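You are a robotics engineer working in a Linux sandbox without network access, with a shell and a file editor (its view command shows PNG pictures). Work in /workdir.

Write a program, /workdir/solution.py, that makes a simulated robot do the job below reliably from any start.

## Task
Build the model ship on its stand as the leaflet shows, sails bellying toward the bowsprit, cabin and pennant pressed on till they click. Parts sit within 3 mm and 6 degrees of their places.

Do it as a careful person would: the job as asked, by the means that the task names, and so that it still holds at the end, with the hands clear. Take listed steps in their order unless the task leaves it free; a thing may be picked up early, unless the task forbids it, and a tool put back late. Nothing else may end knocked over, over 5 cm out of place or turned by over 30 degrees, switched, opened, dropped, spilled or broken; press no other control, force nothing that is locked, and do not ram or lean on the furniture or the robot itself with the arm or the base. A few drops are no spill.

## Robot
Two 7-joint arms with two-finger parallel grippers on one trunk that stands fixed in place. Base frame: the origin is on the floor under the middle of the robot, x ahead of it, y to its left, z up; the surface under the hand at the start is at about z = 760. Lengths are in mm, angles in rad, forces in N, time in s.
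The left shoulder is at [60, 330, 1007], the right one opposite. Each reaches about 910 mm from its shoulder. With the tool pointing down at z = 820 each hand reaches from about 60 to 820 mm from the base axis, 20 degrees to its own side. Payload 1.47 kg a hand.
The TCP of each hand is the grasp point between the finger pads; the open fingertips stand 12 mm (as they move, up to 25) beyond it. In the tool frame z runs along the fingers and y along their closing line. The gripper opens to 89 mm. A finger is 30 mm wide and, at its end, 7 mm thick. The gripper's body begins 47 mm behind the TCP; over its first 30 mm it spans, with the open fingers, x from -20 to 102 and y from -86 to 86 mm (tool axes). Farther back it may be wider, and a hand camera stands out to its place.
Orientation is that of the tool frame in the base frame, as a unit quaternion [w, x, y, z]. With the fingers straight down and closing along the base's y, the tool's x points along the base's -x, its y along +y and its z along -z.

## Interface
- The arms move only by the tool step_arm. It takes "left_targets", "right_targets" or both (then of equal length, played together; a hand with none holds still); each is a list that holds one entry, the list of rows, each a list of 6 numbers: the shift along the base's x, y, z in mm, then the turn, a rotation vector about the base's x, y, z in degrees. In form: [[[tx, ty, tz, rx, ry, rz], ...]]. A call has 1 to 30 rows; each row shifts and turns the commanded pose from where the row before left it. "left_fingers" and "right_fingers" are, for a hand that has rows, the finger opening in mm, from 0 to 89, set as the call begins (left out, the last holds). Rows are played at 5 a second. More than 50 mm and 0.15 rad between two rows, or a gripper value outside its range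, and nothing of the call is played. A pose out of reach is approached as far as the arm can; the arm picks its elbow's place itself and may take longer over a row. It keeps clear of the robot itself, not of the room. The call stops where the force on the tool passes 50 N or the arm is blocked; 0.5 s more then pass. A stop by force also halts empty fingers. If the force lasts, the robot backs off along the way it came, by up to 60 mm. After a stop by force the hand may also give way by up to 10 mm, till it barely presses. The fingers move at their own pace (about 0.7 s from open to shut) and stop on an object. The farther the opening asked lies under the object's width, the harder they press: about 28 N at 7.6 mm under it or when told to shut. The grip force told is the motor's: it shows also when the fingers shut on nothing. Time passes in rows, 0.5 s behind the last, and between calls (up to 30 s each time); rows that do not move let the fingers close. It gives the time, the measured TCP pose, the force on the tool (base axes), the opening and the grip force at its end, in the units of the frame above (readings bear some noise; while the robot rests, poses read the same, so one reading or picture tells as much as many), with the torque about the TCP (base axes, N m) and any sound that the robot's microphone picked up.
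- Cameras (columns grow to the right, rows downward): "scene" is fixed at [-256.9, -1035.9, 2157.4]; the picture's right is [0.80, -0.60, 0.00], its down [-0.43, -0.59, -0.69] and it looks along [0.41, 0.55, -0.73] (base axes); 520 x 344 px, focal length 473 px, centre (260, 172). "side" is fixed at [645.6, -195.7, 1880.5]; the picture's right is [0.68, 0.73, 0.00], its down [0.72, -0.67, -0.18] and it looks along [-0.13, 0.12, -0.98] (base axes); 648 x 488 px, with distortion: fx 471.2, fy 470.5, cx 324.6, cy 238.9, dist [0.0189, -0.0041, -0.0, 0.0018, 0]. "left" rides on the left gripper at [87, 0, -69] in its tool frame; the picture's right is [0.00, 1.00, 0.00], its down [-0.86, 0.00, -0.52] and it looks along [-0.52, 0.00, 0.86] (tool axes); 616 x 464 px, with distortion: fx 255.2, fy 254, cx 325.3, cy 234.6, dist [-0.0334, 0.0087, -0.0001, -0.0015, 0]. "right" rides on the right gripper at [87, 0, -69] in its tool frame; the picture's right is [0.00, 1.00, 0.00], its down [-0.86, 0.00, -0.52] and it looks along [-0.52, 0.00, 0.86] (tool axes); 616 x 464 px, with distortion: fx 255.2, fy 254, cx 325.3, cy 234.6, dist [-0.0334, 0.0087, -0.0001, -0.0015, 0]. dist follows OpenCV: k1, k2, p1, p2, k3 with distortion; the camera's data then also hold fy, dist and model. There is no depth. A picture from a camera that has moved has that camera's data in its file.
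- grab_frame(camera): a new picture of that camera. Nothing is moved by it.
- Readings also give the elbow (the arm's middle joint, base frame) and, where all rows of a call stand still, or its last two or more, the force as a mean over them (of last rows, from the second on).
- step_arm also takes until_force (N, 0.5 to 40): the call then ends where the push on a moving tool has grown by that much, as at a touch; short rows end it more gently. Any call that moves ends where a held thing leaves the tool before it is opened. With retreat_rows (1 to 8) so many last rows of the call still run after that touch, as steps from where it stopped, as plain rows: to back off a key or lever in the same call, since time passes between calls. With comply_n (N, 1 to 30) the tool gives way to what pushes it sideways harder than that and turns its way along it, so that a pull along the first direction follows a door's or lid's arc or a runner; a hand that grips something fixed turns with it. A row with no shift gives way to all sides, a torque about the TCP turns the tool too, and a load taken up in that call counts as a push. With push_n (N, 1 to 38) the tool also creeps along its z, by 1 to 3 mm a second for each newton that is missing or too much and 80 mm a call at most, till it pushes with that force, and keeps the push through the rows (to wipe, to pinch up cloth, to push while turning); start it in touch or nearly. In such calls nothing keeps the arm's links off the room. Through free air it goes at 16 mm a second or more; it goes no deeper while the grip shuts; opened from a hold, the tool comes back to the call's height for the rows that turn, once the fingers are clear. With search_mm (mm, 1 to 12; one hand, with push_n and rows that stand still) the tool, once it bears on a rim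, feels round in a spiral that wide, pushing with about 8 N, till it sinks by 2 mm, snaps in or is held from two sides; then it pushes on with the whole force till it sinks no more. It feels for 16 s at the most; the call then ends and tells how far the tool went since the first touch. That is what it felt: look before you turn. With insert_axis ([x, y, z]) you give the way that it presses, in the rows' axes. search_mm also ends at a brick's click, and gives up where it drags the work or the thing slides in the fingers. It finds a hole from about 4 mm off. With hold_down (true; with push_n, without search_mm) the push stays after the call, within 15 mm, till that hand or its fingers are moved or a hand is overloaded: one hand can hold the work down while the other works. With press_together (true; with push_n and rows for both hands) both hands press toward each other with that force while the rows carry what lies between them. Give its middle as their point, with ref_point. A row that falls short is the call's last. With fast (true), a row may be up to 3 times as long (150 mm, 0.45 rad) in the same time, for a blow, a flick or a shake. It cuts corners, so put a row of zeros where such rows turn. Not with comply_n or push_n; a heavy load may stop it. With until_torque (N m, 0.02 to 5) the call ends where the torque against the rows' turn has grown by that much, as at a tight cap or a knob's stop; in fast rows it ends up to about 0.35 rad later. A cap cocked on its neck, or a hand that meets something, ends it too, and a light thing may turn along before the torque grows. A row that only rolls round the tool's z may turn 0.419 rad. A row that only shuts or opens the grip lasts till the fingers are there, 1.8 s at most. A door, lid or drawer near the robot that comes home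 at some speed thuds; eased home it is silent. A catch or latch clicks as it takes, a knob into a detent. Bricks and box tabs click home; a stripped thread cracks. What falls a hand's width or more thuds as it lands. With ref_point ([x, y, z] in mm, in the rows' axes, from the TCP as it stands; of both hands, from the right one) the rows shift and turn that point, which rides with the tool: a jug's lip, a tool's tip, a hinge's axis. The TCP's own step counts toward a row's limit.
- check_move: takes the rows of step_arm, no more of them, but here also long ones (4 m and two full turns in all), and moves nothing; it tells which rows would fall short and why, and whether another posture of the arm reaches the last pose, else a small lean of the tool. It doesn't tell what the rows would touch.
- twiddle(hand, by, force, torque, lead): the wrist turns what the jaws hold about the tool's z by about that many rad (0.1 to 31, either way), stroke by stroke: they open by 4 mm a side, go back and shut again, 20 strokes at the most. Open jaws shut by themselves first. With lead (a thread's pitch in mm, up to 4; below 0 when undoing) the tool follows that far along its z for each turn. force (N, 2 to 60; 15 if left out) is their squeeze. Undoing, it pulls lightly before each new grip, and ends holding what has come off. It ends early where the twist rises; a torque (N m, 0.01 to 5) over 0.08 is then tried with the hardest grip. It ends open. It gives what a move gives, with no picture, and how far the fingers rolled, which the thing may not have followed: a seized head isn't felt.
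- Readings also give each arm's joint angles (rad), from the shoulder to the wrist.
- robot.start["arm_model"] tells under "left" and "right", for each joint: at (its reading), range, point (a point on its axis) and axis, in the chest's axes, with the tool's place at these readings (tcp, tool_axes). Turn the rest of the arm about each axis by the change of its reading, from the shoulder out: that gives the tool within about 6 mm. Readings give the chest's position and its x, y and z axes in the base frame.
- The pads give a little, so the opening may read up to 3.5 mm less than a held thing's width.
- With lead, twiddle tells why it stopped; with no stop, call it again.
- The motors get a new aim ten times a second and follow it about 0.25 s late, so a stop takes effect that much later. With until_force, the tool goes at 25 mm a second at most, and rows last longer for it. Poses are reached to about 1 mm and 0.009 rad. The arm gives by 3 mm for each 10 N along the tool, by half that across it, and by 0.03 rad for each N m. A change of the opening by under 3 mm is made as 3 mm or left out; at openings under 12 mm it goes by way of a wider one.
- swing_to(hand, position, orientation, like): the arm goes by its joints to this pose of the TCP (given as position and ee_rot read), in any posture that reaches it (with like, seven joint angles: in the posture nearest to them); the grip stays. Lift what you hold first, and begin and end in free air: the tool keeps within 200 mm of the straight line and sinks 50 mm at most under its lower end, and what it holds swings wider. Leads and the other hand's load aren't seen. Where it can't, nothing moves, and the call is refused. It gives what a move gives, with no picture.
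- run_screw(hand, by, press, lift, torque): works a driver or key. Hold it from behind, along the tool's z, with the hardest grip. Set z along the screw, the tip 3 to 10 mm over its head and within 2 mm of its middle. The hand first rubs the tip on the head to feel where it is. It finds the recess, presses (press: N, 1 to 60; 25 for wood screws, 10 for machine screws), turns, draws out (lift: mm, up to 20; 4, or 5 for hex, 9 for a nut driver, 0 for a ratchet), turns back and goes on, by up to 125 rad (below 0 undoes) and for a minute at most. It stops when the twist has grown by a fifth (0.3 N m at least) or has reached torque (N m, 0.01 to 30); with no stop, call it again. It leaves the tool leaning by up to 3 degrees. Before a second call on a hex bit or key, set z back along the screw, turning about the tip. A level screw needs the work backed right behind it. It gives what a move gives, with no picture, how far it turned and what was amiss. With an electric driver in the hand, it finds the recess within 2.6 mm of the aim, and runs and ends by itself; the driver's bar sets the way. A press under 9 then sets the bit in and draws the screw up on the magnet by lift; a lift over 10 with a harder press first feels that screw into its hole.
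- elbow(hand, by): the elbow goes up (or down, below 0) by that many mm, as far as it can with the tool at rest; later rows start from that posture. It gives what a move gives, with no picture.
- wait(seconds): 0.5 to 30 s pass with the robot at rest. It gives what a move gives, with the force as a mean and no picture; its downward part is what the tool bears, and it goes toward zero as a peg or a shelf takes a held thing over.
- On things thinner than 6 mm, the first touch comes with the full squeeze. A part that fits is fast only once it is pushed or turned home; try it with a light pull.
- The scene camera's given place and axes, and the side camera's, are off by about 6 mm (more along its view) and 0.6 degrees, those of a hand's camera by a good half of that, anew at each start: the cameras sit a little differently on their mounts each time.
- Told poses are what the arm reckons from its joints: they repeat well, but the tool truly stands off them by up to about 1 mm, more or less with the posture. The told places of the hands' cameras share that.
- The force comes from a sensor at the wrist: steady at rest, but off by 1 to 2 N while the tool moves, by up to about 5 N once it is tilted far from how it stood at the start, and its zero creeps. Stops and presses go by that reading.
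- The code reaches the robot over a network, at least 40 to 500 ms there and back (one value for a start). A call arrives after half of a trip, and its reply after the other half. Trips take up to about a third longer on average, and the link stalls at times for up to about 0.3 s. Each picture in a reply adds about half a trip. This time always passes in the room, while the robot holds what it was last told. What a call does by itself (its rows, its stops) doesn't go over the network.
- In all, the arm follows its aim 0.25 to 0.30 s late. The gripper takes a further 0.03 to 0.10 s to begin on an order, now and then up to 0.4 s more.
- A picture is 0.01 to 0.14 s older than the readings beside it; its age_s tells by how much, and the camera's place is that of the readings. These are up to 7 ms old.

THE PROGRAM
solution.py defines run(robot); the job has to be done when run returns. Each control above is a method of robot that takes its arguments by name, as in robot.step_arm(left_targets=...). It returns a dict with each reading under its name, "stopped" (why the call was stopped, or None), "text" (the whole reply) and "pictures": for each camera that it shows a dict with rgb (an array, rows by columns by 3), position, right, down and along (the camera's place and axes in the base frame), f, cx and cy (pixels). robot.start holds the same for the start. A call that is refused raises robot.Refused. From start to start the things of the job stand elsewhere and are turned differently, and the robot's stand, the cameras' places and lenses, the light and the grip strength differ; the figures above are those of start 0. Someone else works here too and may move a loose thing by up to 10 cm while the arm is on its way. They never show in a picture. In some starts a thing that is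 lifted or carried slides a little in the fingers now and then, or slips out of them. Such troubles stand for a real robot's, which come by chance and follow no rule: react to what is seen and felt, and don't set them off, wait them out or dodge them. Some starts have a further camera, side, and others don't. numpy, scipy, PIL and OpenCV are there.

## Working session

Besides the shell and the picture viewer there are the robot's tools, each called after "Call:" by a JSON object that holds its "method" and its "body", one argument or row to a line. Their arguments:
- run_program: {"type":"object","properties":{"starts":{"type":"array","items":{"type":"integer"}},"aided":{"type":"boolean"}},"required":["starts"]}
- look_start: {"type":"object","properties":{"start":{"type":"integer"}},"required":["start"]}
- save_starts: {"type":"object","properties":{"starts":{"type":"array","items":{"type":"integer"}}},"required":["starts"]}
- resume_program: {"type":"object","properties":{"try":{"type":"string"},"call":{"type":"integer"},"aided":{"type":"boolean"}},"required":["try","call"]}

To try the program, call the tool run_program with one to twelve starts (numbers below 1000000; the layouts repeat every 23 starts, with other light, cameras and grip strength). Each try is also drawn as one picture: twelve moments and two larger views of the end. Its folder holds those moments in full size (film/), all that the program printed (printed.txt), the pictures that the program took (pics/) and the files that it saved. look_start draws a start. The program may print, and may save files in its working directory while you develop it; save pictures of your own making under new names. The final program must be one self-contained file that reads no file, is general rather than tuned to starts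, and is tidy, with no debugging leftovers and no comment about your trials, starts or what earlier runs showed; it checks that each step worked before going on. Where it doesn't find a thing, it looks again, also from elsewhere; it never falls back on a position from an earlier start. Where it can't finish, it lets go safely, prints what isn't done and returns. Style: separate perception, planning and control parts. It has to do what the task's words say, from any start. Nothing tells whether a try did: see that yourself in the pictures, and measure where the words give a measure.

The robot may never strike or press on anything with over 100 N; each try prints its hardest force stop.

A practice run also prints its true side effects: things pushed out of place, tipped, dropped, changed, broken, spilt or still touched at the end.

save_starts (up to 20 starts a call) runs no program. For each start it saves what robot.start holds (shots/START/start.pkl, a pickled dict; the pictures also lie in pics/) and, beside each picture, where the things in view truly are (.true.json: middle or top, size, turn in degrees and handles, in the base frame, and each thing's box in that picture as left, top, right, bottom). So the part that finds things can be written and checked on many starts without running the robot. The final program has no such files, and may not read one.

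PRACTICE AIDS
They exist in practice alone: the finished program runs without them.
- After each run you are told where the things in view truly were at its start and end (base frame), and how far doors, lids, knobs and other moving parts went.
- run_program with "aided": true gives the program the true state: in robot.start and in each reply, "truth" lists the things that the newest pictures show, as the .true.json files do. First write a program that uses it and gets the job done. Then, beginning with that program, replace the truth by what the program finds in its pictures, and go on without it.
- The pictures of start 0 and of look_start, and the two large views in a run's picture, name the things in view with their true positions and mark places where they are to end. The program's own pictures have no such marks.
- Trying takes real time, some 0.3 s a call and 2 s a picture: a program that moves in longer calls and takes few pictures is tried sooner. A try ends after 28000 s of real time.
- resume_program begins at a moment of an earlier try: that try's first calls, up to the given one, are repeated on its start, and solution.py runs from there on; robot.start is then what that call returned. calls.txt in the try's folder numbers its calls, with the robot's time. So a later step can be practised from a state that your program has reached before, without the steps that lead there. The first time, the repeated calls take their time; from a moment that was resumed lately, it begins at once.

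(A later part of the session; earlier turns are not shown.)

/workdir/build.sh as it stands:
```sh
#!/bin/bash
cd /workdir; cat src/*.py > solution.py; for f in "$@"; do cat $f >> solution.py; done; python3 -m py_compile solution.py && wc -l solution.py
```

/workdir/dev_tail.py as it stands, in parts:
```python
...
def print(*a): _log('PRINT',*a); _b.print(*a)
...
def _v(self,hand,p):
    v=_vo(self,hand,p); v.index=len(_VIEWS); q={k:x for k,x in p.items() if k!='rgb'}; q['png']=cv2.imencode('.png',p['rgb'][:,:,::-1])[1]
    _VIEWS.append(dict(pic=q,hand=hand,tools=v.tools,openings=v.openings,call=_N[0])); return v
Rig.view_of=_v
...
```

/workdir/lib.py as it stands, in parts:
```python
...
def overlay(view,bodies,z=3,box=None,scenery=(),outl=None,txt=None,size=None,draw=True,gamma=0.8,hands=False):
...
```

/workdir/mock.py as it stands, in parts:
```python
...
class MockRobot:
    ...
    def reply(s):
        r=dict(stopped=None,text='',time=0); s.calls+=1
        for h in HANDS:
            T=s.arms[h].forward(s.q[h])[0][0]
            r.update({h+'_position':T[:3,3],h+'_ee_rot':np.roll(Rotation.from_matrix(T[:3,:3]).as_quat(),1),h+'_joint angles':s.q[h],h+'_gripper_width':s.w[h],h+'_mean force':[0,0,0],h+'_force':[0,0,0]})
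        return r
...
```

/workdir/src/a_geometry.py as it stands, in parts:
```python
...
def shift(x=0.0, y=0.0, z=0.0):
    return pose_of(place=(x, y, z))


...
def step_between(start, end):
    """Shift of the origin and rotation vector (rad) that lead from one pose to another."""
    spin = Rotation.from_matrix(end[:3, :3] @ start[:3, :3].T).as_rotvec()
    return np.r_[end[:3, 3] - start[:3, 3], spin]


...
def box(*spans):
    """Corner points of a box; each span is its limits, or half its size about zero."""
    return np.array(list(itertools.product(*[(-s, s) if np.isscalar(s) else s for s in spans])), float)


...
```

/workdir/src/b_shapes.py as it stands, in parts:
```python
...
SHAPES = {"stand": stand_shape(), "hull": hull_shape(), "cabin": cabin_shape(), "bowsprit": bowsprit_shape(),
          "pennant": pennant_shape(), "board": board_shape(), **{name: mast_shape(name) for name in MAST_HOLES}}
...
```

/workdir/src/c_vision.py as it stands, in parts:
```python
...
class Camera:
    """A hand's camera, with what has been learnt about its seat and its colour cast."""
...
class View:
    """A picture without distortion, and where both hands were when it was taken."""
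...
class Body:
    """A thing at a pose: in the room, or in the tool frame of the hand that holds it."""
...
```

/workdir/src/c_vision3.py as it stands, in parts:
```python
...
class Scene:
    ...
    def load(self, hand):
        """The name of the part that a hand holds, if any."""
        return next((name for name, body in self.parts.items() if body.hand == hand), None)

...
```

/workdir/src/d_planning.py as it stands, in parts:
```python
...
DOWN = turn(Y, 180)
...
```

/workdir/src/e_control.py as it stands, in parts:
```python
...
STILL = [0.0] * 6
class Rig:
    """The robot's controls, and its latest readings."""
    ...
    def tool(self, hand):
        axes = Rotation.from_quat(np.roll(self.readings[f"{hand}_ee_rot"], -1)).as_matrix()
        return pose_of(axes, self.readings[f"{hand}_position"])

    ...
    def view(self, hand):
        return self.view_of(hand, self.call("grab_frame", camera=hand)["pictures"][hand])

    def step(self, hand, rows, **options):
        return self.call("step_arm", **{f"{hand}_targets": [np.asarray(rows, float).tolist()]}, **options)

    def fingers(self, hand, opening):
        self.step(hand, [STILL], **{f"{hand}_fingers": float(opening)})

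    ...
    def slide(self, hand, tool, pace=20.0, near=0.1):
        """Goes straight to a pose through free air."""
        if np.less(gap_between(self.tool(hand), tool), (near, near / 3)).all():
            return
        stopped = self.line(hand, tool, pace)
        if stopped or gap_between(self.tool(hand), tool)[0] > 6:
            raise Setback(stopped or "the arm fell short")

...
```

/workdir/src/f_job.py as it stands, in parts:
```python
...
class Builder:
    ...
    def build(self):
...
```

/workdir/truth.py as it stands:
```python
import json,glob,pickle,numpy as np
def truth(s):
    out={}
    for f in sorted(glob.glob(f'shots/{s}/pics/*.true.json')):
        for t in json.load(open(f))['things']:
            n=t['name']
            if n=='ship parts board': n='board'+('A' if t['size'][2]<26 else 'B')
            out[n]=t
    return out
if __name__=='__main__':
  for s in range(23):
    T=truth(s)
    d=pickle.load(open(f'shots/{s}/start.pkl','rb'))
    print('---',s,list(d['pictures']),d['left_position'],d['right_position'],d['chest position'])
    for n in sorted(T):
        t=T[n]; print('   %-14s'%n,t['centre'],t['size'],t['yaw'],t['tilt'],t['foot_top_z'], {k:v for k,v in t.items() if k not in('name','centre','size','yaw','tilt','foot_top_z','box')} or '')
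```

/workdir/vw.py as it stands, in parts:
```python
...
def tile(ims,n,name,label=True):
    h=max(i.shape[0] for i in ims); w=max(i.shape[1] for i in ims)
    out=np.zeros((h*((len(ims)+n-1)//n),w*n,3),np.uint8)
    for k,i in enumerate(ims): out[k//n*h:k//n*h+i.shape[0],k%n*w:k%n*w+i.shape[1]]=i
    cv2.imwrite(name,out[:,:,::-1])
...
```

Call:
{"method": "run_program", "body": {
  "starts": [7,3],
  "aided": true
}}

```text
start 7: the program ran to its end; ended at 212 s after 125 calls; force stops 0; side effects: none; picture: runs/011_start7/film.png
truly, at the start (base frame, mm): ship stand middle [561.0, -98.0, 784.0], turned -79.0 degrees; ship hull middle [625.0, 210.0, 796.0], turned -90.0 degrees; short mast middle [493.0, -454.0, 779.0], turned 143.0 degrees; tall mast middle [459.0, -336.0, 777.0], turned 58.0 degrees; middle mast middle [563.0, -664.0, 771.0], turned 23.0 degrees; bowsprit middle [456.0, 95.0, 799.0], turned 67.0 degrees; stern cabin middle [486.0, 372.0, 779.0], turned 160.0 degrees; pennant cap middle [529.0, 201.0, 789.0], turned 76.0 degrees; ship parts board middle [555.0, -450.0, 774.0], turned -93.0 degrees; ship parts board middle [565.0, 205.0, 771.0], turned -90.0 degrees; striped menu card middle [777.0, -554.0, 799.0], turned -121.0 degrees
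truly, at the end (base frame, mm): ship stand middle [569.0, -94.0, 784.0], turned -90.0 degrees; ship hull middle [569.0, -94.0, 823.0], turned -91.0 degrees; short mast middle [493.0, -454.0, 779.0], turned 143.0 degrees; tall mast middle [459.0, -336.0, 777.0], turned 58.0 degrees; middle mast middle [563.0, -664.0, 771.0], turned 23.0 degrees; bowsprit middle [456.0, 95.0, 799.0], turned 67.0 degrees; stern cabin middle [571.0, 0.0, 853.0], turned -90.0 degrees; pennant cap middle [529.0, 201.0, 789.0], turned 76.0 degrees; ship parts board middle [565.0, 205.0, 771.0], turned -90.0 degrees; leaflet middle [830.0, -120.0, 893.0], turned -90.0 degrees; striped menu card middle [794.0, 256.0, 802.0], turned -55.0 degrees; wrapped sailboat biscuit middle [886.0, 253.0, 831.0], turned -54.0 degrees; ship parts board middle [555.0, -450.0, 774.0], turned -93.0 degrees; wrapped lifebuoy biscuit middle [887.0, 253.0, 813.0], turned -53.0 degrees; wrapped sailboat biscuit middle [885.0, 253.0, 795.0], turned -56.0 degrees; wrapped lifebuoy biscuit middle [953.0, 156.0, 831.0], turned -54.0 degrees
hull short -0.0811149853835782
hull sits [ 0.5 -0.2 -1.1 -0.2  0.6 -0.1]
cabin short -0.10943697694874244
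put_on
    self.release(name)
    ~~~~~~~~~~~~^^^^^^
  File "solution.py", line 1833, in g
    try: return f(self,*a,**k)
                ~^^^^^^^^^^^^^
  File "solution.py", line 1685, in release
    self.let_go(part.hand, self.grasps[name])
    ~~~~~~~~~~~^^^^^^^^^^^^^^^^^^^^^^^^^^^^^^
  File "solution.py", line 1679, in let_go
    self.rig.slide(hand, backed(self.rig.tool(hand), BACK_OFF), 10)
    ~~~~~~~~~~~~~~^^^^^^^^^^^^^^^^^^^^^^^^^^^^^^^^^^^^^^^^^^^^^^^^^
  File "solution.py", line 1518, in slide
    raise Setback(stopped or "the arm fell short")
<run_path>.Setback: the arm fell short

start 3: the program ran to its end; ended at 211 s after 134 calls; force stops 0; side effects: none; picture: runs/011_start3/film.png
truly, at the start (base frame, mm): ship stand middle [503.0, 79.0, 784.0], turned 27.0 degrees; ship hull middle [525.0, 360.0, 796.0], turned -90.0 degrees; short mast middle [426.0, -142.0, 777.0], turned 5.0 degrees; tall mast middle [373.0, -253.0, 780.0], turned -68.0 degrees; middle mast middle [406.0, -344.0, 784.0], turned -42.0 degrees; bowsprit middle [428.0, 205.0, 799.0], turned 15.0 degrees; stern cabin middle [358.0, 429.0, 782.0], turned -164.0 degrees; pennant cap middle [472.0, 274.0, 789.0], turned 90.0 degrees; ship parts board middle [463.0, -297.0, 774.0], turned -88.0 degrees; ship parts board middle [465.0, 355.0, 771.0], turned -90.0 degrees
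truly, at the end (base frame, mm): ship stand middle [499.0, 57.0, 784.0], turned -90.0 degrees; ship hull middle [499.0, 57.0, 823.0], turned -90.0 degrees; short mast middle [426.0, -142.0, 777.0], turned 5.0 degrees; tall mast middle [373.0, -253.0, 780.0], turned -68.0 degrees; middle mast middle [406.0, -344.0, 784.0], turned -42.0 degrees; bowsprit middle [428.0, 205.0, 799.0], turned 15.0 degrees; stern cabin middle [499.0, 151.0, 854.0], turned 90.0 degrees; pennant cap middle [472.0, 274.0, 789.0], turned 90.0 degrees; leaflet middle [730.0, 30.0, 893.0], turned -90.0 degrees; ship parts board middle [465.0, 355.0, 771.0], turned -90.0 degrees; striped menu card middle [694.0, 406.0, 802.0], turned -55.0 degrees; side plate middle [430.0, -690.0, 770.0], turned -90.0 degrees; wrapped lifebuoy biscuit middle [853.0, 306.0, 831.0], turned -54.0 degrees; wrapped sailboat biscuit middle [786.0, 403.0, 831.0], turned -54.0 degrees; wrapped lifebuoy biscuit middle [787.0, 403.0, 813.0], turned -53.0 degrees; wrapped whale biscuit middle [855.0, 307.0, 813.0], turned -56.0 degrees
hull short -0.14266917820367553
hull sits [ 0.  -0.4 -2.3  0.6 -0.1 -0.1]
cabin short 0.8400434313845331
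put_on
    self.release(name)
    ~~~~~~~~~~~~^^^^^^
  File "solution.py", line 1833, in g
    try: return f(self,*a,**k)
                ~^^^^^^^^^^^^^
  File "solution.py", line 1685, in release
    self.let_go(part.hand, self.grasps[name])
    ~~~~~~~~~~~^^^^^^^^^^^^^^^^^^^^^^^^^^^^^^
  File "solution.py", line 1679, in let_go
    self.rig.slide(hand, backed(self.rig.tool(hand), BACK_OFF), 10)
    ~~~~~~~~~~~~~~^^^^^^^^^^^^^^^^^^^^^^^^^^^^^^^^^^^^^^^^^^^^^^^^^
  File "solution.py", line 1518, in slide
    raise Setback(stopped or "the arm fell short")
<run_path>.Setback: the arm fell short
```

```bash
cd /workdir; grep -v '^  File\|^    ' runs/011_start7/log.txt | cut -c1-230 | sed -n '10,175p' | grep -v "\. swing" 
```

```text
 16    21   . step_ R [ 469.4 -419.6 1020.5] F [ 0.  -0.2  0. ] w 88.9  {"right joints allow a turn about the tool's z of": [1.047, -5.934]}   
 17    21   IDENT stand v [2, 3, 4, 5, 6, 7, 8, 9] q0.87 (array([558.7, -98.1, 785.2]), -79, 0)
 17    21   IDENT hull v [2, 3, 4, 5, 6, 7, 8, 9] q0.82 (array([624.6, 208.3, 796.4]), -90, 0)
 17    21   IDENT tall mast v [2, 3, 4, 5, 6, 7, 8, 9] q0.84 (array([ 457.6, -335.4,  776.8]), 59, 78)
 17    21   IDENT middle mast v [2, 3, 4, 5, 6, 7, 8, 9] q0.81 (array([ 562.7, -663.6,  770.6]), 24, 92)
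 17    21   IDENT short mast v [2, 3, 4, 5, 6, 7, 8, 9] q0.80 (array([ 491.5, -453.9,  777.2]), 143, 85)
 17    21   IDENT cabin v [2, 3, 4, 5, 6, 7, 8, 9] q0.71 (array([486.2, 370.9, 779.9]), 159, 15)
 17    21   IDENT bowsprit v [2, 3, 4, 5, 6, 7, 8, 9] q0.65 (array([454.5,  94.1, 801.6]), 67, 1)
 17    21   IDENT pennant v [2, 3, 4, 5, 6, 7, 8, 9] q0.54 (array([528.4, 201. , 789.8]), 79, 1)
 17    21 BRING stand [568. -93. 760.] h-90
 17    21   PICKINGS stand (0.1s)
 17    21   DIRECT stand   (0.1s)
 17    21   PARK left
 20    49   TAKE stand <right w84 at[ 0.  0. 18.] z[ 0.  0. -1.] y[-0. -1. -0.] c0.4>
 21    50     . step_ R [ 469.5 -419.4 1020.3] F [ 0.5 -0.1  0.5] w 88.9 {'right_fingers': 89.0} {"right joints allow a turn about the tool's z of": [1.047, -5.934]}   
 25    57     . step_ R [ 520.3 -106.2  844.3] F [ 0.2 -0.4  0.4] w 88.9  {"right joints allow a turn about the tool's z of": [1.222, -5.585]}   
 27    60     . step_ R [600.1 -91.1 842.8] F [ 0.  -0.2  0.5] w 88.9  {"right joints allow a turn about the tool's z of": [1.396, -5.411]}   
 29    62     . step_ R [559.2 -98.3 843.4] F [ 0.2 -0.4  0.2] w 88.9  {"right joints allow a turn about the tool's z of": [1.396, -5.411]}   
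 30    62     FIT 0 v [10, 11, 12] stand q0.86 [ 1.2 -0.1 -0.2 -0.5 -0.5 -0.1]
 31    63     . step_ R [559.6 -98.2 843.8] F [ 0.4 -0.4  0.2] w 88.9 {'right_fingers': 89.0} {"right joints allow a turn about the tool's z of": [1.396, -5.411]}   
 32    64     . step_ R [560.1 -97.7 843.5] F [ 0.4 -0.6  0.5] w 88.9  {"right joints allow a turn about the tool's z of": [1.396, -5.411]}   
 33    66     . step_ R [561.  -98.  807.4] F [ 0.6 -0.5  0.6] w 88.9  {"right joints allow a turn about the tool's z of": [1.92, -5.411]}   
 34    70     . step_ R [561.1 -98.2 778.4] F [ 0.4 -0.3  0.5] w 88.9 {'until_force': 4.0} {"right joints allow a turn about the tool's z of": [1.92, -5.411]}   
 35    72     . step_ R [560.8 -98.2 778.7] F [-1.4 -1.5  1.6] w 84.6 {'right_fingers': 0.0} {"right joints allow a turn about the tool's z of": [1.92, -5.411]}   
 36    74     . step_ R [561.6 -98.1 824.1] F [ 0.5 -0.3 -7.7] w 84.6  {"right joints allow a turn about the tool's z of": [1.92, -5.411]}   
 37    74     FIT 1 v [13] stand q0.71 [-1.2 -0.1  0.8  0.2 -0.5 -0. ]
 37    74 SET_DOWN stand <right w85 at[ 1.  0. 19.] z[ 0. -0. -1.] y[ 0. -1.  0.] c0.4> [568. -93. 760.] h-90
 39    76   . step_ R [569.1 -93.6 789.8] F [ 0.5 -0.5 -7. ] w 84.6  {"right joints allow a turn about the tool's z of": [1.571, -5.76]}   
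 40    80   . step_ R [569.2 -93.9 779. ] F [ 1.  -0.6 -5.9] w 84.6 {'until_force': 6.0} {"right joints allow a turn about the tool's z of": [1.571, -5.76], 'stopped in row 15 (right hand)': "the force on the tool changed by as mu
 40    80   RELEASE stand
 41    82     . step_ R [568.9 -94.  779.4] F [ 0.3 -0.4 -1. ] w 88.9 {'right_fingers': 89.0} {"right joints allow a turn about the tool's z of": [1.571, -5.76]}   
 42    84     . step_ R [568.2 -93.2 844. ] F [ 0.8 -0.2  0. ] w 88.9  {"right joints allow a turn about the tool's z of": [1.571, -5.585]}   
 43    85   . step_ R [528.4 -93.3 843.9] F [ 0.6 -0.4 -0.1] w 88.9  {"right joints allow a turn about the tool's z of": [1.047, -5.76]}   
 45    88   . step_ R [607.9 -93.6 843.4] F [ 0.5 -0.5  0.2] w 88.9  {"right joints allow a turn about the tool's z of": [1.571, -5.585]}   
 47    89   . step_ R [568.  -92.5 844.4] F [ 0.4 -0.4 -0.1] w 88.9  {"right joints allow a turn about the tool's z of": [1.571, -5.585]}   
 48    89   FIT 2 v [14, 15, 16] stand q0.87 [ 0.2 -1.4  0.7 -0.4  0.1  0. ]
 48    89 BRING hull [569. -94. 796.] h-90
 48    89   PICKINGS hull (0.7s)
 48    89   DIRECT hull   (0.2s)
 48    89   PARK right
 50    94   TAKE hull <left w52 at[-10.   0.  49.] z[ 0.  0. -1.] y[-0. -1. -0.] c0.0>
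 51    96     . step_ L [ 399.8  479.9 1060.2] F [0.2 0.  0.1] w 72.2 {'left_fingers': 72.0} {"left joints allow a turn about the tool's z of": [1.222, -6.283]}   
 53    99     . step_ L [624.2 219.5 884.1] F [0.1 0.  0. ] w 88.9 {'left_fingers': 89.0} {"left joints allow a turn about the tool's z of": [2.269, -5.061]}   
 54   101     . step_ L [583.8 219.4 883.2] F [0.3 0.  0.1] w 88.9  {"left joints allow a turn about the tool's z of": [1.745, -5.061]}   
 56   103     . step_ L [664.8 220.  885. ] F [0.1 0.  0.3] w 88.9  {"left joints allow a turn about the tool's z of": [1.92, -4.887]}   
 58   105     . step_ L [623.8 218.8 883.7] F [0.4 0.1 0.3] w 88.9  {"left joints allow a turn about the tool's z of": [2.269, -5.061]}   
 59   105     FIT 3 v [17, 18, 19] hull q0.84 [ 0.3  1.1 -0.2 -0.1  0.5 -0. ]
 60   107     . step_ L [624.3 218.8 883.8] F [0.3 0.1 0.2] w 72.2 {'left_fingers': 72.0} {"left joints allow a turn about the tool's z of": [2.269, -5.061]}   
 61   108     . step_ L [625.4 220.9 883.9] F [ 0.1 -0.2  0.1] w 72.2  {"left joints allow a turn about the tool's z of": [2.269, -5.061]}   
 62   110     . step_ L [624.4 220.5 846.5] F [0.1 0.1 0.4] w 72.2  {"left joints allow a turn about the tool's z of": [2.269, -5.061]}   
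 63   114     . step_ L [624.6 220.7 817.3] F [ 0.  -0.1  0.4] w 72.2 {'until_force': 4.0} {"left joints allow a turn about the tool's z of": [2.269, -5.061]}   
 64   115     . step_ L [624.7 220.8 817.6] F [0.1 0.  0.3] w 55.4 {'left_fingers': 0.0} {"left joints allow a turn about the tool's z of": [2.269, -5.061]}   
 65   117     . step_ L [624.8 220.8 861.9] F [ 0.   0.1 -2. ] w 55.4  {"left joints allow a turn about the tool's z of": [2.269, -5.061]}   
 66   117     FIT 4 v [20] hull q0.79 [ 0.  -0.  -0.5  0.3 -0.2  0. ]
 66   117 PUT_ON hull <left w55 at[-10.   0.  48.] z[ 0. -0. -1.] y[ 0. -1.  0.] c0.1>
 68   121   . step_ L [514.5 -82.9 885. ] F [ 0.   0.  -1.6] w 55.4  {"left joints allow a turn about the tool's z of": [2.443, -4.189]}   
 70   124   . step_ L [623.7 -85.1 885.5] F [-0.1 -0.4 -1.2] w 55.4  {"left joints allow a turn about the tool's z of": [2.269, -4.189]}   
 72   126   . step_ L [567.7 -84.4 883.7] F [ 0.  -0.1 -1.7] w 55.4  {"left joints allow a turn about the tool's z of": [2.443, -4.189]}   
 73   126   FIT 5 v [21, 22, 23] hull q0.66 [-0.3  0.4  0.6 -0.4 -0.  -0. ] stand q0.82 [-0.5  1.3  0.   0.2  0.1 -0. ]
 74   128   . step_ L [569.  -83.9 866.2] F [ 0.2 -0.3 -2.3] w 55.4  {"left joints allow a turn about the tool's z of": [2.443, -4.189]}   
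 75   128   FIT 6 v [21, 22, 24] hull q0.61 [-0.1 -0.2 -0.1  0.3  0.1 -0. ] stand q0.80 [-0.   0.   0.1  0.   0.1  0. ]
 76   130   . step_ L [569.9 -82.3 862. ] F [ 0.  -0.1 -1.8] w 55.4  {"left joints allow a turn about the tool's z of": [2.443, -4.189]}   
 77   136   . step_ L [569.9 -82.9 844.4] F [ 0.2 -0.2 -1.3] w 55.4 {'until_force': 5.0} {"left joints allow a turn about the tool's z of": [2.443, -4.189], 'stopped in row 26 (left hand)': "the force on the tool changed by as muc
 78   138   . wait L [570.  -83.  844.6] F [ 0.  -0.1 -1.6] w 55.4 R [ 400.1 -560.1 1119.9] F [ 0.1 -0.   0.4] w 88.9 {'seconds': 0.5}    
 78   138   PRINT hull short -0.0811149853835782
 80   139   . step_ L [570.  -82.9 844.8] F [ 0.1 -0.2 -1.6] w 55.4 {'until_force': 40.0} {"left joints allow a turn about the tool's z of": [2.443, -4.189]}   
 80   139   RELEASE hull
 81   140     . step_ L [570.1 -83.  845.4] F [ 0.1 -0.1 -0.3] w 72.5 {'left_fingers': 72.0} {"left joints allow a turn about the tool's z of": [2.443, -4.189]}   
 82   143     . step_ L [571.4 -82.9 910.3] F [ 0.2  0.2 -0.3] w 72.5  {"left joints allow a turn about the tool's z of": [2.443, -4.189]}   
 83   144   . step_ L [571.5 -82.8 910. ] F [ 0.2 -0.1  0.1] w 88.9 {'left_fingers': 89.0} {"left joints allow a turn about the tool's z of": [2.443, -4.189]}   
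 84   146   . step_ L [531.3 -81.6 911.5] F [ 0.2 -0.2  0.4] w 88.9  {"left joints allow a turn about the tool's z of": [2.443, -4.189]}   
 86   148   . step_ L [611.7 -83.2 908.6] F [-0.1 -0.2  0.2] w 88.9  {"left joints allow a turn about the tool's z of": [2.269, -4.189]}   
 88   150   . step_ L [570.4 -83.4 909.9] F [0.1 0.2 0.1] w 88.9  {"left joints allow a turn about the tool's z of": [2.443, -4.189]}   
 89   150   FIT 7 v [26, 27, 28] hull q0.83 [ 0.3 -0.2 -0.1 -0.4 -0.5 -0.1] stand q0.86 [ 0.1  0.1  1.3 -0.  -0.4  0. ]
 89   150   PRINT hull sits [ 0.5 -0.2 -1.1 -0.2  0.6 -0.1]
 89   150 BRING cabin [570.   2. 840.] h-90
 89   150   PICKINGS cabin (0.4s)
 89   150   DIRECT cabin   (0.7s)
 89   150   PARK right
 89   150   TAKE cabin <left w45 at[-3.  0. 34.] z[ 0.3  0.  -1. ] y[0. 1. 0.] c0.2>
 90   153     . step_ L [570.7 -83.4 910.3] F [ 0.1 -0.   0.2] w 62.8 {'left_fingers': 62.7} {"left joints allow a turn about the tool's z of": [2.443, -4.189]}   
 92   158     . step_ L [503.6 385.4 863.2] F [ 0.  -0.2  0.2] w 88.9 {'left_fingers': 89.0} {"left joints allow a turn about the tool's z of": [2.443, -3.84]}   
 93   160     . step_ L [489.4 349.1 872.6] F [ 0.  -0.2  0.1] w 88.9  {"left joints allow a turn about the tool's z of": [2.443, -3.665]}   
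 95   162     . step_ L [518.  422.2 853.4] F [0.1 0.1 0.5] w 88.9  {"left joints allow a turn about the tool's z of": [2.443, -4.363]}   
 97   164     . step_ L [503.1 384.1 863.7] F [-0.1 -0.2  0.6] w 88.9  {"left joints allow a turn about the tool's z of": [2.443, -3.84]}   
 98   164     FIT 8 v [29, 30, 31] cabin q0.52 [-0.3  1.3  0.1 -0.3  0.4  0.5]
 99   166     . step_ L [503.  385.2 863.7] F [ 0.  -0.2  0.2] w 62.8 {'left_fingers': 62.7} {"left joints allow a turn about the tool's z of": [2.443, -3.84]}   
100   167     . step_ L [504.2 387.5 862.7] F [-0.1 -0.3  0.3] w 62.8  {"left joints allow a turn about the tool's z of": [2.443, -3.84]}   
101   169     . step_ L [495.7 381.3 828.9] F [ 0.  -0.1  0.6] w 62.8  {"left joints allow a turn about the tool's z of": [2.443, -3.84]}   
102   172     . step_ L [488.1 376.8 799.2] F [-0.1 -0.4  0.3] w 62.8 {'until_force': 4.0} {"left joints allow a turn about the tool's z of": [3.142, -3.84]}   
103   174     . step_ L [488.1 376.7 799.5] F [-0.1 -0.3  0.3] w 46.0 {'left_fingers': 0.0} {"left joints allow a turn about the tool's z of": [3.142, -3.84]}   
104   176     . step_ L [487.8 376.6 844.7] F [-0.1 -0.2 -0.2] w 46.0  {"left joints allow a turn about the tool's z of": [2.443, -3.84]}   
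105   176     FIT 9 v [32] cabin q0.57 [-0.5 -0.7  0.7  0.6 -0.3 -0. ]
105   176 PUT_ON cabin <left w46 at[-4.  1. 33.] z[ 0.3  0.  -1. ] y[-0.  1.  0.] c0.2>
108   184   . step_ L [606.3   5.7 909.8] F [-0.1 -0.1 -0.4] w 46.0  {"left joints allow a turn about the tool's z of": [5.585, -1.222]}   
110   186   . step_ L [535.6   5.1 909.2] F [ 0.  -0.1 -0.2] w 46.0  {"left joints allow a turn about the tool's z of": [5.76, -1.222]}   
112   188   . step_ L [572.2   5.4 908.7] F [ 0.  -0.2  0. ] w 45.6  {"left joints allow a turn about the tool's z of": [5.585, -1.222]}   
113   188   FIT 10 v [33, 34, 35] cabin q0.81 [ 1.1 -1.  -0.1  0.1  0.5 -0.1] hull q0.85 [-1.4 -0.1  0.7  0.4 -0.1  0.2]
114   190   . step_ L [570.    3.  891.5] F [ 0.7 -0.3  0.2] w 45.6  {"left joints allow a turn about the tool's z of": [5.76, -1.222]}   
115   190   FIT 11 v [33, 34, 36] cabin q0.64 [ 0.1 -0.   0.   0.1 -0.1  0.2] hull q0.82 [-0.2  0.3 -0.4  0.2 -0.1 -0.2]
116   192   . step_ L [569.9   5.2 885.5] F [ 0.1 -0.1 -0.2] w 45.6  {"left joints allow a turn about the tool's z of": [5.76, -1.222]}   
117   196   . step_ L [570.5   3.6 874.5] F [-0.3  1.   4.5] w 45.6 {'until_force': 5.0} {"left joints allow a turn about the tool's z of": [5.585, -1.222]}   
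118   198   . wait L [570.5   3.5 874.4] F [-0.3  0.8  4.3] w 45.6 R [ 400.1 -559.9 1120.1] F [0.4 0.3 0.4] w 88.9 {'seconds': 0.5}    
118   198   PRINT cabin short -0.10943697694874244
120   204   . step_ L [573.1   5.7 867.8] F [-6.2  8.8 22.1] w 46.0 {'until_force': 25.0} {"left joints allow a turn about the tool's z of": [5.585, -1.396], 'heard': 'snap'}   
121   205   . wait L [573.7   6.  866.9] F [-5.3  8.7 21.3] w 45.6 R [ 399.7 -559.7 1120.4] F [0.4 0.3 0.5] w 88.9 {'seconds': 0.5}    
123   207   . step_ L [573.8   6.2 866.4] F [-4.5  8.3 20.2] w 45.6 {'until_force': 40.0} {"left joints allow a turn about the tool's z of": [5.585, -1.222]}   
123   207   RELEASE cabin
124   209     . step_ L [573.4   6.1 866.8] F [ 0.1 -0.2  0.5] w 62.4 {'left_fingers': 62.7} {"left joints allow a turn about the tool's z of": [5.585, -1.222]}   
125   211     . step_ L [569.2  20.  915.5] F [0.2 0.  0.2] w 62.4  {"left joints allow a turn about the tool's z of": [5.585, -1.222]}   
125   211 Traceback (most recent call last):
<run_path>.Setback: the arm fell short

125   211 cpu 28
```

```bash
cd /workdir; sed -n '116,127p' runs/011_start7/calls.txt | cut -c1-400; grep -v '^  File\|^    ' runs/011_start3/log.txt | sed 's/{"[a-z]* joints allow[^]]*\]//' | cut -c1-200 | tail -18; python3 - <<'E'
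import pickle
d=pickle.load(open('/workdir/runs/011_start7/dev.pkl','rb'))
print(d['states'][123]['readings'].keys())
E
```

```text
116 191.7 s step_arm
117 196.2 s step_arm
118 197.5 s wait
119 197.9 s grab_frame
120 204.0 s step_arm
121 205.4 s wait
122 205.7 s grab_frame
123 207.0 s step_arm
124 209.1 s step_arm
125 211.4 s step_arm
121   189   . step_ L [497.8 150.4 909.8] F [-0.2 -0.2 -0.3] w 45.6  }   
122   189   FIT 11 v [36, 37, 38] cabin q0.61 [-0.7 -0.6  0.5  0.4  0.2  0.6] hull q0.75 [ 0.1 -2.4 -0.7 -0.2  0.1  0. ]
123   191   . step_ L [498.7 147.5 889.5] F [-0.2 -0.3  0. ] w 45.6  }   
124   191   FIT 12 v [36, 37, 39] cabin q0.59 [-0.2 -0.3 -0.1  0.  -0.   0.1] hull q0.74 [-0.   0.2 -0.1 -0.1  0.   0. ]
125   192   . step_ L [498.9 147.4 886.7] F [ 0.2 -0.1 -0.3] w 45.6  }   
126   197   . step_ L [498.9 147.7 874.2] F [-0.4 -0.1  1.1] w 45.6 {'until_force': 5.0} , 'stopped in row 20 (left hand)': "the force on the tool changed by as much as was asked; the commanded pose n
127   198   . wait L [498.9 147.8 874.2] F [-0.3 -0.3  0.9] w 45.6 R [ 400.  -559.9 1119.7] F [-0.   0.1 -0.2] w 88.8 {'seconds': 0.5}    
127   198   PRINT cabin short 0.8400434313845331
129   204   . step_ L [502.2 152.5 864.8] F [-1.  10.6 18.8] w 45.6 {'until_force': 25.0} }   
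130   205   . wait L [502.2 152.6 864.5] F [-0.9 10.6 18.6] w 45.6 R [ 399.7 -559.8 1120. ] F [ 0.1  0.1 -0.2] w 88.8 {'seconds': 0.5}    
132   207   . step_ L [502.1 152.6 864.4] F [-0.4 10.  16.6] w 45.6 {'until_force': 40.0} }   
132   207   RELEASE cabin
133   209     . step_ L [502.1 151.5 865.4] F [-0.1 -0.1  0.4] w 62.4 {'left_fingers': 62.7} }   
134   211     . step_ L [498.3 129.7 917.3] F [-0.3  0.1  0. ] w 62.4  }   
134   211 Traceback (most recent call last):
<run_path>.Setback: the arm fell short

134   211 cpu 29
dict_keys(['stopped', 'time', 'left_position', 'left_ee_rot', 'left_force', 'left_wrist_torque', 'left_gripper_width', 'left_gripper_force', 'left_joint angles', 'left_elbow', 'right_position', 'right_ee_rot', 'right_force', 'right_wrist_torque', 'right_gripper_width', 'right_gripper_force', 'right_joint angles', 'right_elbow', 'chest position', 'chest axes', 'arm_model', "right joints allow a turn about the tool's z of", "left joints allow a turn about the tool's z of", 'taken', 'left_mean force', 'right_mean force', 'stopped in row 15 (right hand)', 'stopped in row 26 (left hand)', 'heard'])
```

View /workdir/runs/011_start7/film.png

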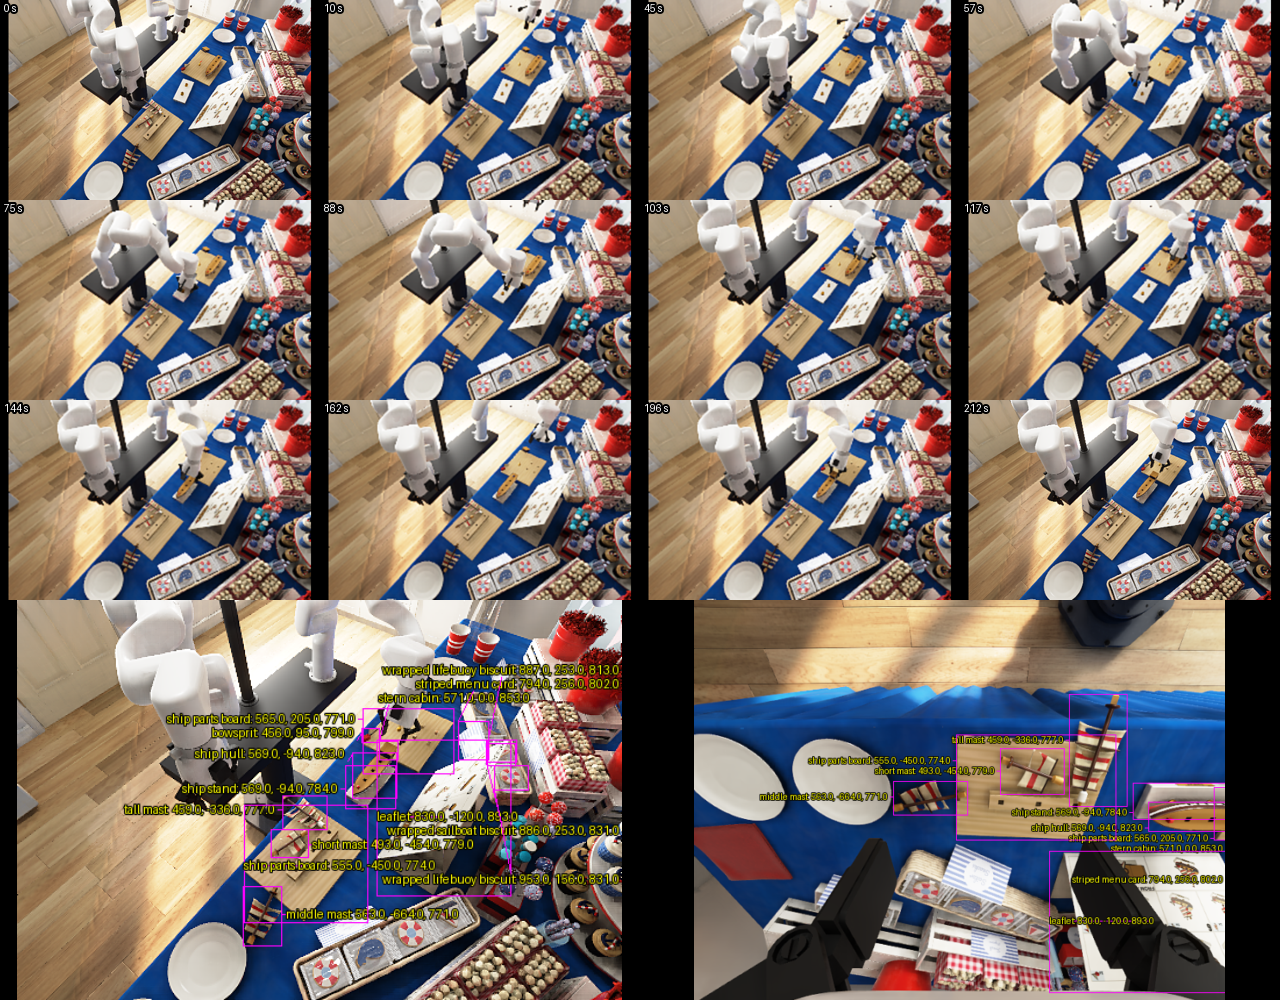

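```bash
cd /workdir
cat > exp1.py <<'E'

def run(robot):
    g=Rig(robot); h='right'; out=[]
    cmd=np.zeros(3); g.slide('left',shift(430,400,1040)@DOWN,45); g.slide(h,shift(500,-80,860)@DOWN,45)
    p0=g.tool(h); 
    def st(d,n=1,still=0,**k):
        nonlocal cmd
        r=g.step(h,[list(np.array(d)/n)+[0,0,0]]*n+[STILL]*still,**k); cmd=cmd+d; m=step_between(p0,g.tool(h))
        out.append('%s n%d %s cmd %s meas-cmd %s rot %s F %s %s %s'%(d,n,k or '',cmd,(m[:3]-cmd).round(2),np.degrees(m[3:]).round(2),r[h+'_force'],r['stopped'] or '',r.get('heard','')))
        return r
    r=st([0,0,0]); out.append(r['text'])
    for d in([5,0,0],[-5,0,0],[-5,0,0],[5,0,0],[0.5,0,0],[0.5,0,0],[-.5,0,0],[-.5,0,0],[0,5,0],[0,-5,0],[0,-.5,0],[0,.5,0],[0,.5,0],[0,-.5,0]): st(d)
    st([0,0,0],1,4)
    for k in range(3): st([0,0,-5],5)
    st([0,0,15],1); st([0,0,-15],15); st([40,0,0],2); st([-40,0,0],2); st([0,40,0],2); st([0,-40,0],2)
    g.fingers(h,0); st([0,0,-45],3)
    r=st([0,0,-24],24,until_force=3.0); out.append(r['text']); p0=g.tool(h); cmd=np.zeros(3); out.append(str(p0[:3,3]))
    st([0,0,0])
    for k in range(7): st([0,0,-3],3); g.view(h)
    st([0,0,0],1,4); st([0,0,6],3); st([0,0,15],3); 
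    r=st([0,0,0],5,push_n=25.0); out.append(r['text']); st([0,0,0]); st([0,0,20],4); st([0,0,0])
    open('log.txt','w').write('\n'.join(out))
E
./build.sh exp1.py
```

```text
1805 solution.py
```

Call:
{"method": "run_program", "body": {
  "starts": [0]
}}

```text
start 0: the program ran to its end; ended at 57 s after 52 calls; force stops 0; side effects: none; picture: runs/012_start0/film.png
truly, at the start (base frame, mm): ship stand middle [663.0, -61.0, 784.0], turned -94.0 degrees; ship hull middle [609.0, 248.0, 796.0], turned -93.0 degrees; short mast middle [630.0, -302.0, 782.0], turned -91.0 degrees; tall mast middle [541.0, -481.0, 782.0], turned -67.0 degrees; middle mast middle [470.0, -298.0, 779.0], turned -162.0 degrees; bowsprit middle [459.0, 219.0, 799.0], turned -17.0 degrees; stern cabin middle [449.0, 358.0, 782.0], turned 77.0 degrees; pennant cap middle [540.0, 247.0, 789.0], turned -135.0 degrees; ship parts board middle [549.0, 246.0, 771.0], turned -93.0 degrees; ship parts board middle [558.0, -363.0, 774.0], turned -93.0 degrees
truly, at the end (base frame, mm): ship stand middle [663.0, -61.0, 784.0], turned -94.0 degrees; ship hull middle [609.0, 248.0, 796.0], turned -93.0 degrees; short mast middle [630.0, -302.0, 782.0], turned -91.0 degrees; tall mast middle [541.0, -481.0, 782.0], turned -67.0 degrees; middle mast middle [470.0, -298.0, 779.0], turned -162.0 degrees; bowsprit middle [459.0, 219.0, 799.0], turned -17.0 degrees; stern cabin middle [449.0, 358.0, 782.0], turned 77.0 degrees; pennant cap middle [540.0, 247.0, 789.0], turned -135.0 degrees; ship parts board middle [558.0, -363.0, 774.0], turned -93.0 degrees; leaflet middle [830.0, -70.0, 893.0], turned -90.0 degrees; ship parts board middle [549.0, 246.0, 771.0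], turned -93.0 degrees; wrapped whale biscuit middle [747.0, 497.0, 813.0], turned -54.0 degrees; side plate middle [530.0, 690.0, 770.0], turned -90.0 degrees; wrapped whale biscuit middle [750.0, 497.0, 795.0], turned -56.0 degrees; wrapped lifebuoy biscuit middle [750.0, 498.0, 777.0], turned -57.0 degrees; wrapped whale biscuit middle [819.0, 401.0, 831.0], turned -53.0 degrees
```

```bash
cd /workdir; cat runs/012_start0/log.txt | grep -v "^left\|^chest\|elbow\|joint\|gripper\|torque\|ee_rot" | cut -c1-330
```

```text
[0, 0, 0] n1  cmd [0. 0. 0.] meas-cmd [-0.1 -0.1  0. ] rot [ 0.11 -0.11 -0.11] F [0.0, -0.1, 0.1]  
time: 4.6
right_position: [499.8, -80.1, 860.0]
right_force: [0.0, -0.1, 0.1]
right_mean force: [-0.01, -0.08, -0.01]
[5, 0, 0] n1  cmd [5. 0. 0.] meas-cmd [ 0.8 -0.1  0.1] rot [ 0.   -0.11  0.  ] F [0.1, -0.3, 0.0]  
[-5, 0, 0] n1  cmd [0. 0. 0.] meas-cmd [-0.1 -0.1  0. ] rot [ 0.11 -0.11 -0.11] F [0.1, -0.1, -0.2]  
[-5, 0, 0] n1  cmd [-5.  0.  0.] meas-cmd [ 0.4 -0.2 -0.2] rot [ 0.   -0.11  0.  ] F [0.0, -0.1, 0.0]  
[5, 0, 0] n1  cmd [0. 0. 0.] meas-cmd [-0.1 -0.1  0. ] rot [ 0.11 -0.11 -0.  ] F [-0.2, -0.3, 0.1]  
[0.5, 0, 0] n1  cmd [0.5 0.  0. ] meas-cmd [-0.5 -0.2  0.1] rot [ 0.11 -0.11 -0.  ] F [-0.2, 0.0, -0.1]  
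[0.5, 0, 0] n1  cmd [1. 0. 0.] meas-cmd [ 0.3  0.1 -0.2] rot [ 0.11 -0.11 -0.11] F [-0.2, 0.1, 0.0]  
[-0.5, 0, 0] n1  cmd [0.5 0.  0. ] meas-cmd [ 0.8  0.2 -0.1] rot [ 0.11 -0.11 -0.  ] F [0.0, -0.2, -0.2]  
[-0.5, 0, 0] n1  cmd [0. 0. 0.] meas-cmd [-0.2  0.2  0.2] rot [ 0.11 -0.11 -0.  ] F [0.1, -0.1, 0.1]  
[0, 5, 0] n1  cmd [0. 5. 0.] meas-cmd [ 0.4 -0.5 -0.4] rot [-0.   -0.11 -0.11] F [0.0, -0.4, 0.4]  
[0, -5, 0] n1  cmd [0. 0. 0.] meas-cmd [ 0.4 -0.4  0.1] rot [ 0.11 -0.11 -0.11] F [-0.3, 0.0, 0.0]  
[0, -0.5, 0] n1  cmd [ 0.  -0.5  0. ] meas-cmd [0.4 0.2 0.1] rot [ 0.11 -0.11 -0.  ] F [0.0, 0.2, 0.1]  
[0, 0.5, 0] n1  cmd [0. 0. 0.] meas-cmd [ 0.4 -0.3  0. ] rot [ 0.11 -0.11 -0.  ] F [-0.1, -0.1, 0.0]  
[0, 0.5, 0] n1  cmd [0.  0.5 0. ] meas-cmd [ 0.4 -0.7  0.1] rot [ 0.11 -0.11 -0.  ] F [0.0, 0.0, 0.0]  
[0, -0.5, 0] n1  cmd [0. 0. 0.] meas-cmd [ 0.4 -0.3  0.1] rot [ 0.11 -0.11 -0.  ] F [-0.2, 0.0, 0.1]  
[0, 0, 0] n1  cmd [0. 0. 0.] meas-cmd [ 0.4 -0.3  0.1] rot [ 0.11 -0.11 -0.  ] F [-0.2, -0.3, -0.2]  
[0, 0, -5] n5  cmd [ 0.  0. -5.] meas-cmd [ 0.4 -0.4 -1. ] rot [ 0.   -0.11  0.  ] F [-0.2, 0.2, 0.0]  
[0, 0, -5] n5  cmd [  0.   0. -10.] meas-cmd [ 0.2  0.  -0.2] rot [ 0.   -0.11  0.  ] F [-0.1, -0.3, 0.2]  
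[0, 0, -5] n5  cmd [  0.   0. -15.] meas-cmd [0.2 0.  0.2] rot [ 0.11 -0.11 -0.  ] F [0.0, 0.1, 0.1]  
[0, 0, 15] n1  cmd [0. 0. 0.] meas-cmd [0.7 0.4 0.1] rot [ 0.11 -0.23 -0.  ] F [0.2, 0.6, -0.2]  
[0, 0, -15] n15  cmd [  0.   0. -15.] meas-cmd [0.4 0.1 0.1] rot [ 0.11 -0.11 -0.  ] F [0.0, 0.1, 0.4]  
[40, 0, 0] n2  cmd [ 40.   0. -15.] meas-cmd [-0.1  0.7  0. ] rot [0. 0. 0.] F [0.2, 0.2, 0.0]  
[-40, 0, 0] n2  cmd [  0.   0. -15.] meas-cmd [-0.2  0.1 -0.4] rot [ 0.11 -0.23 -0.  ] F [-0.4, -0.2, -0.3]  
[0, 40, 0] n2  cmd [  0.  40. -15.] meas-cmd [ 0.1 -0.4 -0.1] rot [ 0.   -0.11  0.  ] F [0.2, 0.1, 0.0]  
[0, -40, 0] n2  cmd [  0.   0. -15.] meas-cmd [-0.4 -0.4 -0.7] rot [ 0.11 -0.11 -0.  ] F [0.1, 0.0, 0.0]  
[0, 0, -45] n3  cmd [  0.   0. -60.] meas-cmd [ 0.4 -0.6  0. ] rot [ 0.11 -0.11 -0.  ] F [0.4, -0.2, 0.0]  
[0, 0, -24] n24 {'until_force': 3.0} cmd [  0.   0. -84.] meas-cmd [0.1 0.1 8.9] rot [ 0.11 -0.11 -0.  ] F [-0.2, -0.1, 0.4] stopped in row 17 (right hand): the force on the tool changed by as much as was asked; the commanded pose now lies on the row's line, as far along as the tool got 
time: 37.8
right_position: [500.0, -79.9, 784.9]
right_force: [-0.2, -0.1, 0.4]
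stopped in row 17 (right hand): the force on the tool changed by as much as was asked; the commanded pose now lies on the row's line, as far along as the tool got
[500.  -79.9 784.9]
[0, 0, 0] n1  cmd [0. 0. 0.] meas-cmd [0.  0.1 0. ] rot [0. 0. 0.] F [-0.2, 0.1, 0.3]  
[0, 0, -3] n3  cmd [ 0.  0. -3.] meas-cmd [0.2 0.1 2.9] rot [ 0.11 -0.11 -0.11] F [-3.1, -1.8, 6.8]  
[0, 0, -3] n3  cmd [ 0.  0. -6.] meas-cmd [0.3 0.2 5.9] rot [ 0.11 -0.11 -0.11] F [-5.9, -3.0, 13.1]  
[0, 0, -3] n3  cmd [ 0.  0. -9.] meas-cmd [0.3 0.2 8.9] rot [ 0.11 -0.11 -0.23] F [-9.0, -4.5, 19.5]  
[0, 0, -3] n3  cmd [  0.   0. -12.] meas-cmd [ 0.3  0.2 11.9] rot [ 0.23 -0.11 -0.23] F [-11.9, -6.1, 25.9]  
[0, 0, -3] n3  cmd [  0.   0. -15.] meas-cmd [ 0.3  0.2 14.9] rot [ 0.23 -0.11 -0.23] F [-14.8, -7.7, 32.7]  
[0, 0, -3] n3  cmd [  0.   0. -18.] meas-cmd [ 0.3  0.1 17.9] rot [ 0.34 -0.11 -0.23] F [-15.9, -7.4, 37.9]  
[0, 0, -3] n3  cmd [  0.   0. -21.] meas-cmd [ 0.4  0.1 20.8] rot [ 0.34 -0.11 -0.23] F [-19.0, -8.9, 44.6]  
[0, 0, 0] n1  cmd [  0.   0. -21.] meas-cmd [ 0.4  0.1 20.8] rot [ 0.34 -0.11 -0.23] F [-18.7, -9.0, 44.5]  
[0, 0, 6] n3  cmd [  0.   0. -15.] meas-cmd [ 0.4  0.2 14.9] rot [ 0.23 -0.11 -0.23] F [-13.1, -6.2, 31.6]  
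[0, 0, 15] n3  cmd [0. 0. 0.] meas-cmd [-0.4 -0.5  0. ] rot [-0.    0.   -0.11] F [0.1, 0.1, 0.9]  
[0, 0, 0] n5 {'push_n': 25.0} cmd [0. 0. 0.] meas-cmd [ 0.  -0.2 -0.1] rot [ 0.11 -0.11 -0.11] F [-12.2, -6.0, 26.2]  
time: 53.8
right_position: [500.0, -80.1, 784.8]
right_force: [-12.2, -6.0, 26.2]
right_mean force: [-10.04, -4.8, 21.57]
[0, 0, 0] n1  cmd [0. 0. 0.] meas-cmd [ 0.  -0.2 -0.1] rot [ 0.11 -0.11 -0.11] F [-12.1, -5.9, 26.4]  
[0, 0, 20] n4  cmd [ 0.  0. 20.] meas-cmd [  0.2  -0.4 -11.8] rot [-0.   -0.11 -0.  ] F [0.2, 0.0, -0.2]  
[0, 0, 0] n1  cmd [ 0.  0. 20.] meas-cmd [  0.2  -0.3 -11.8] rot [0. 0. 0.] F [0.2, -0.3, -0.1]  
```

```bash
cd /workdir; cat > dv.py <<'E'
"viewing dev runs"
from lib import *
import glob
def devrun(r,s=None):
    f=glob.glob(f'/workdir/runs/{r}_start{"*" if s is None else s}/dev.pkl')[0]; return pickle.load(open(f,'rb'))
def getview(D,i,cams=None):
    v=D['views'][i]; p=dict(v['pic']); p['rgb']=cv2.imdecode(p['png'],1)[:,:,::-1].copy(); c=Camera(v['hand'])
    if cams is None:
        L=[f['cams'] for f in D['fits'] if f['call']>=v['call']] or [f['cams'] for f in D['fits']][-1:]
        cams=L[0] if L else None
    if cams: c.error,c.gain,c.certainty=cams[v['hand']]
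    V=View(c,p,v['tools'],v['openings']); V.index=i; return V
def bodies(d): return {n:Body(SHAPES[n],P,h) for n,(P,h) in d.items()}
def fitpics(D,k,names=None,size=(400,330),which=None):
    F=D['fits'][k]; B=bodies({**F['before'],**F['after']}); names=names or list(F['after']); ims=[]
    for j,(i,st) in enumerate(zip(F['views'],F['strays'])):
        if which is not None and j not in which and j-len(F['views']) not in which: continue
        v=getview(D,i,F['cams']); v.stray=st
        ims.append(overlay(v,[B[n] for n in names],size=size,scenery=[b for n,b in B.items() if n not in names],txt='f%d v%d'%(k,i)))
    return ims
def raw(D,i,box=None,z=1):
    im=cv2.imdecode(D['views'][i]['pic']['png'],1)[::-1,::-1,::-1]
    if box: im=im[box[1]:box[3],box[0]:box[2]]
    im=cv2.resize(np.ascontiguousarray(im),None,fx=z,fy=z,interpolation=cv2.INTER_CUBIC); im=(255*(im/255.)**0.8).astype(np.uint8); cv2.putText(im,'v%d'%i,(4,18),0,0.55,(0,255,255),2); return im
E
python3 - <<'E'
from dv import *
D=devrun('011',7); E=devrun('011',3)
print({k:v for k,v in D['views'][30]['pic'].items() if k!='png'})
b=(130,60,470,400)
tile([raw(D,37,b),raw(D,38,b),raw(E,40,b),raw(E,41,b)],4,'v/a.png')
for i in(37,38): print(D['views'][i]['tools']['left'][:3,:3].round(3))
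E
```

```text
{'position': array([611.5, 398. , 907.4]), 'right': array([-0.36, -0.91,  0.23]), 'down': array([-0.65,  0.42,  0.63]), 'along': array([-0.67,  0.08, -0.74]), 'f': 255.2, 'cx': 325.3, 'cy': 234.6, 'fy': 254.0, 'dist': array([-0.03,  0.01, -0.  , -0.  ,  0.  ]), 'model': 'radial', 'age_s': 0.046}
[[ 0.01  1.    0.01]
 [ 0.97 -0.01 -0.26]
 [-0.26  0.01 -0.97]]
[[ 0.    1.    0.01]
 [ 0.96  0.   -0.26]
 [-0.26  0.02 -0.96]]
```

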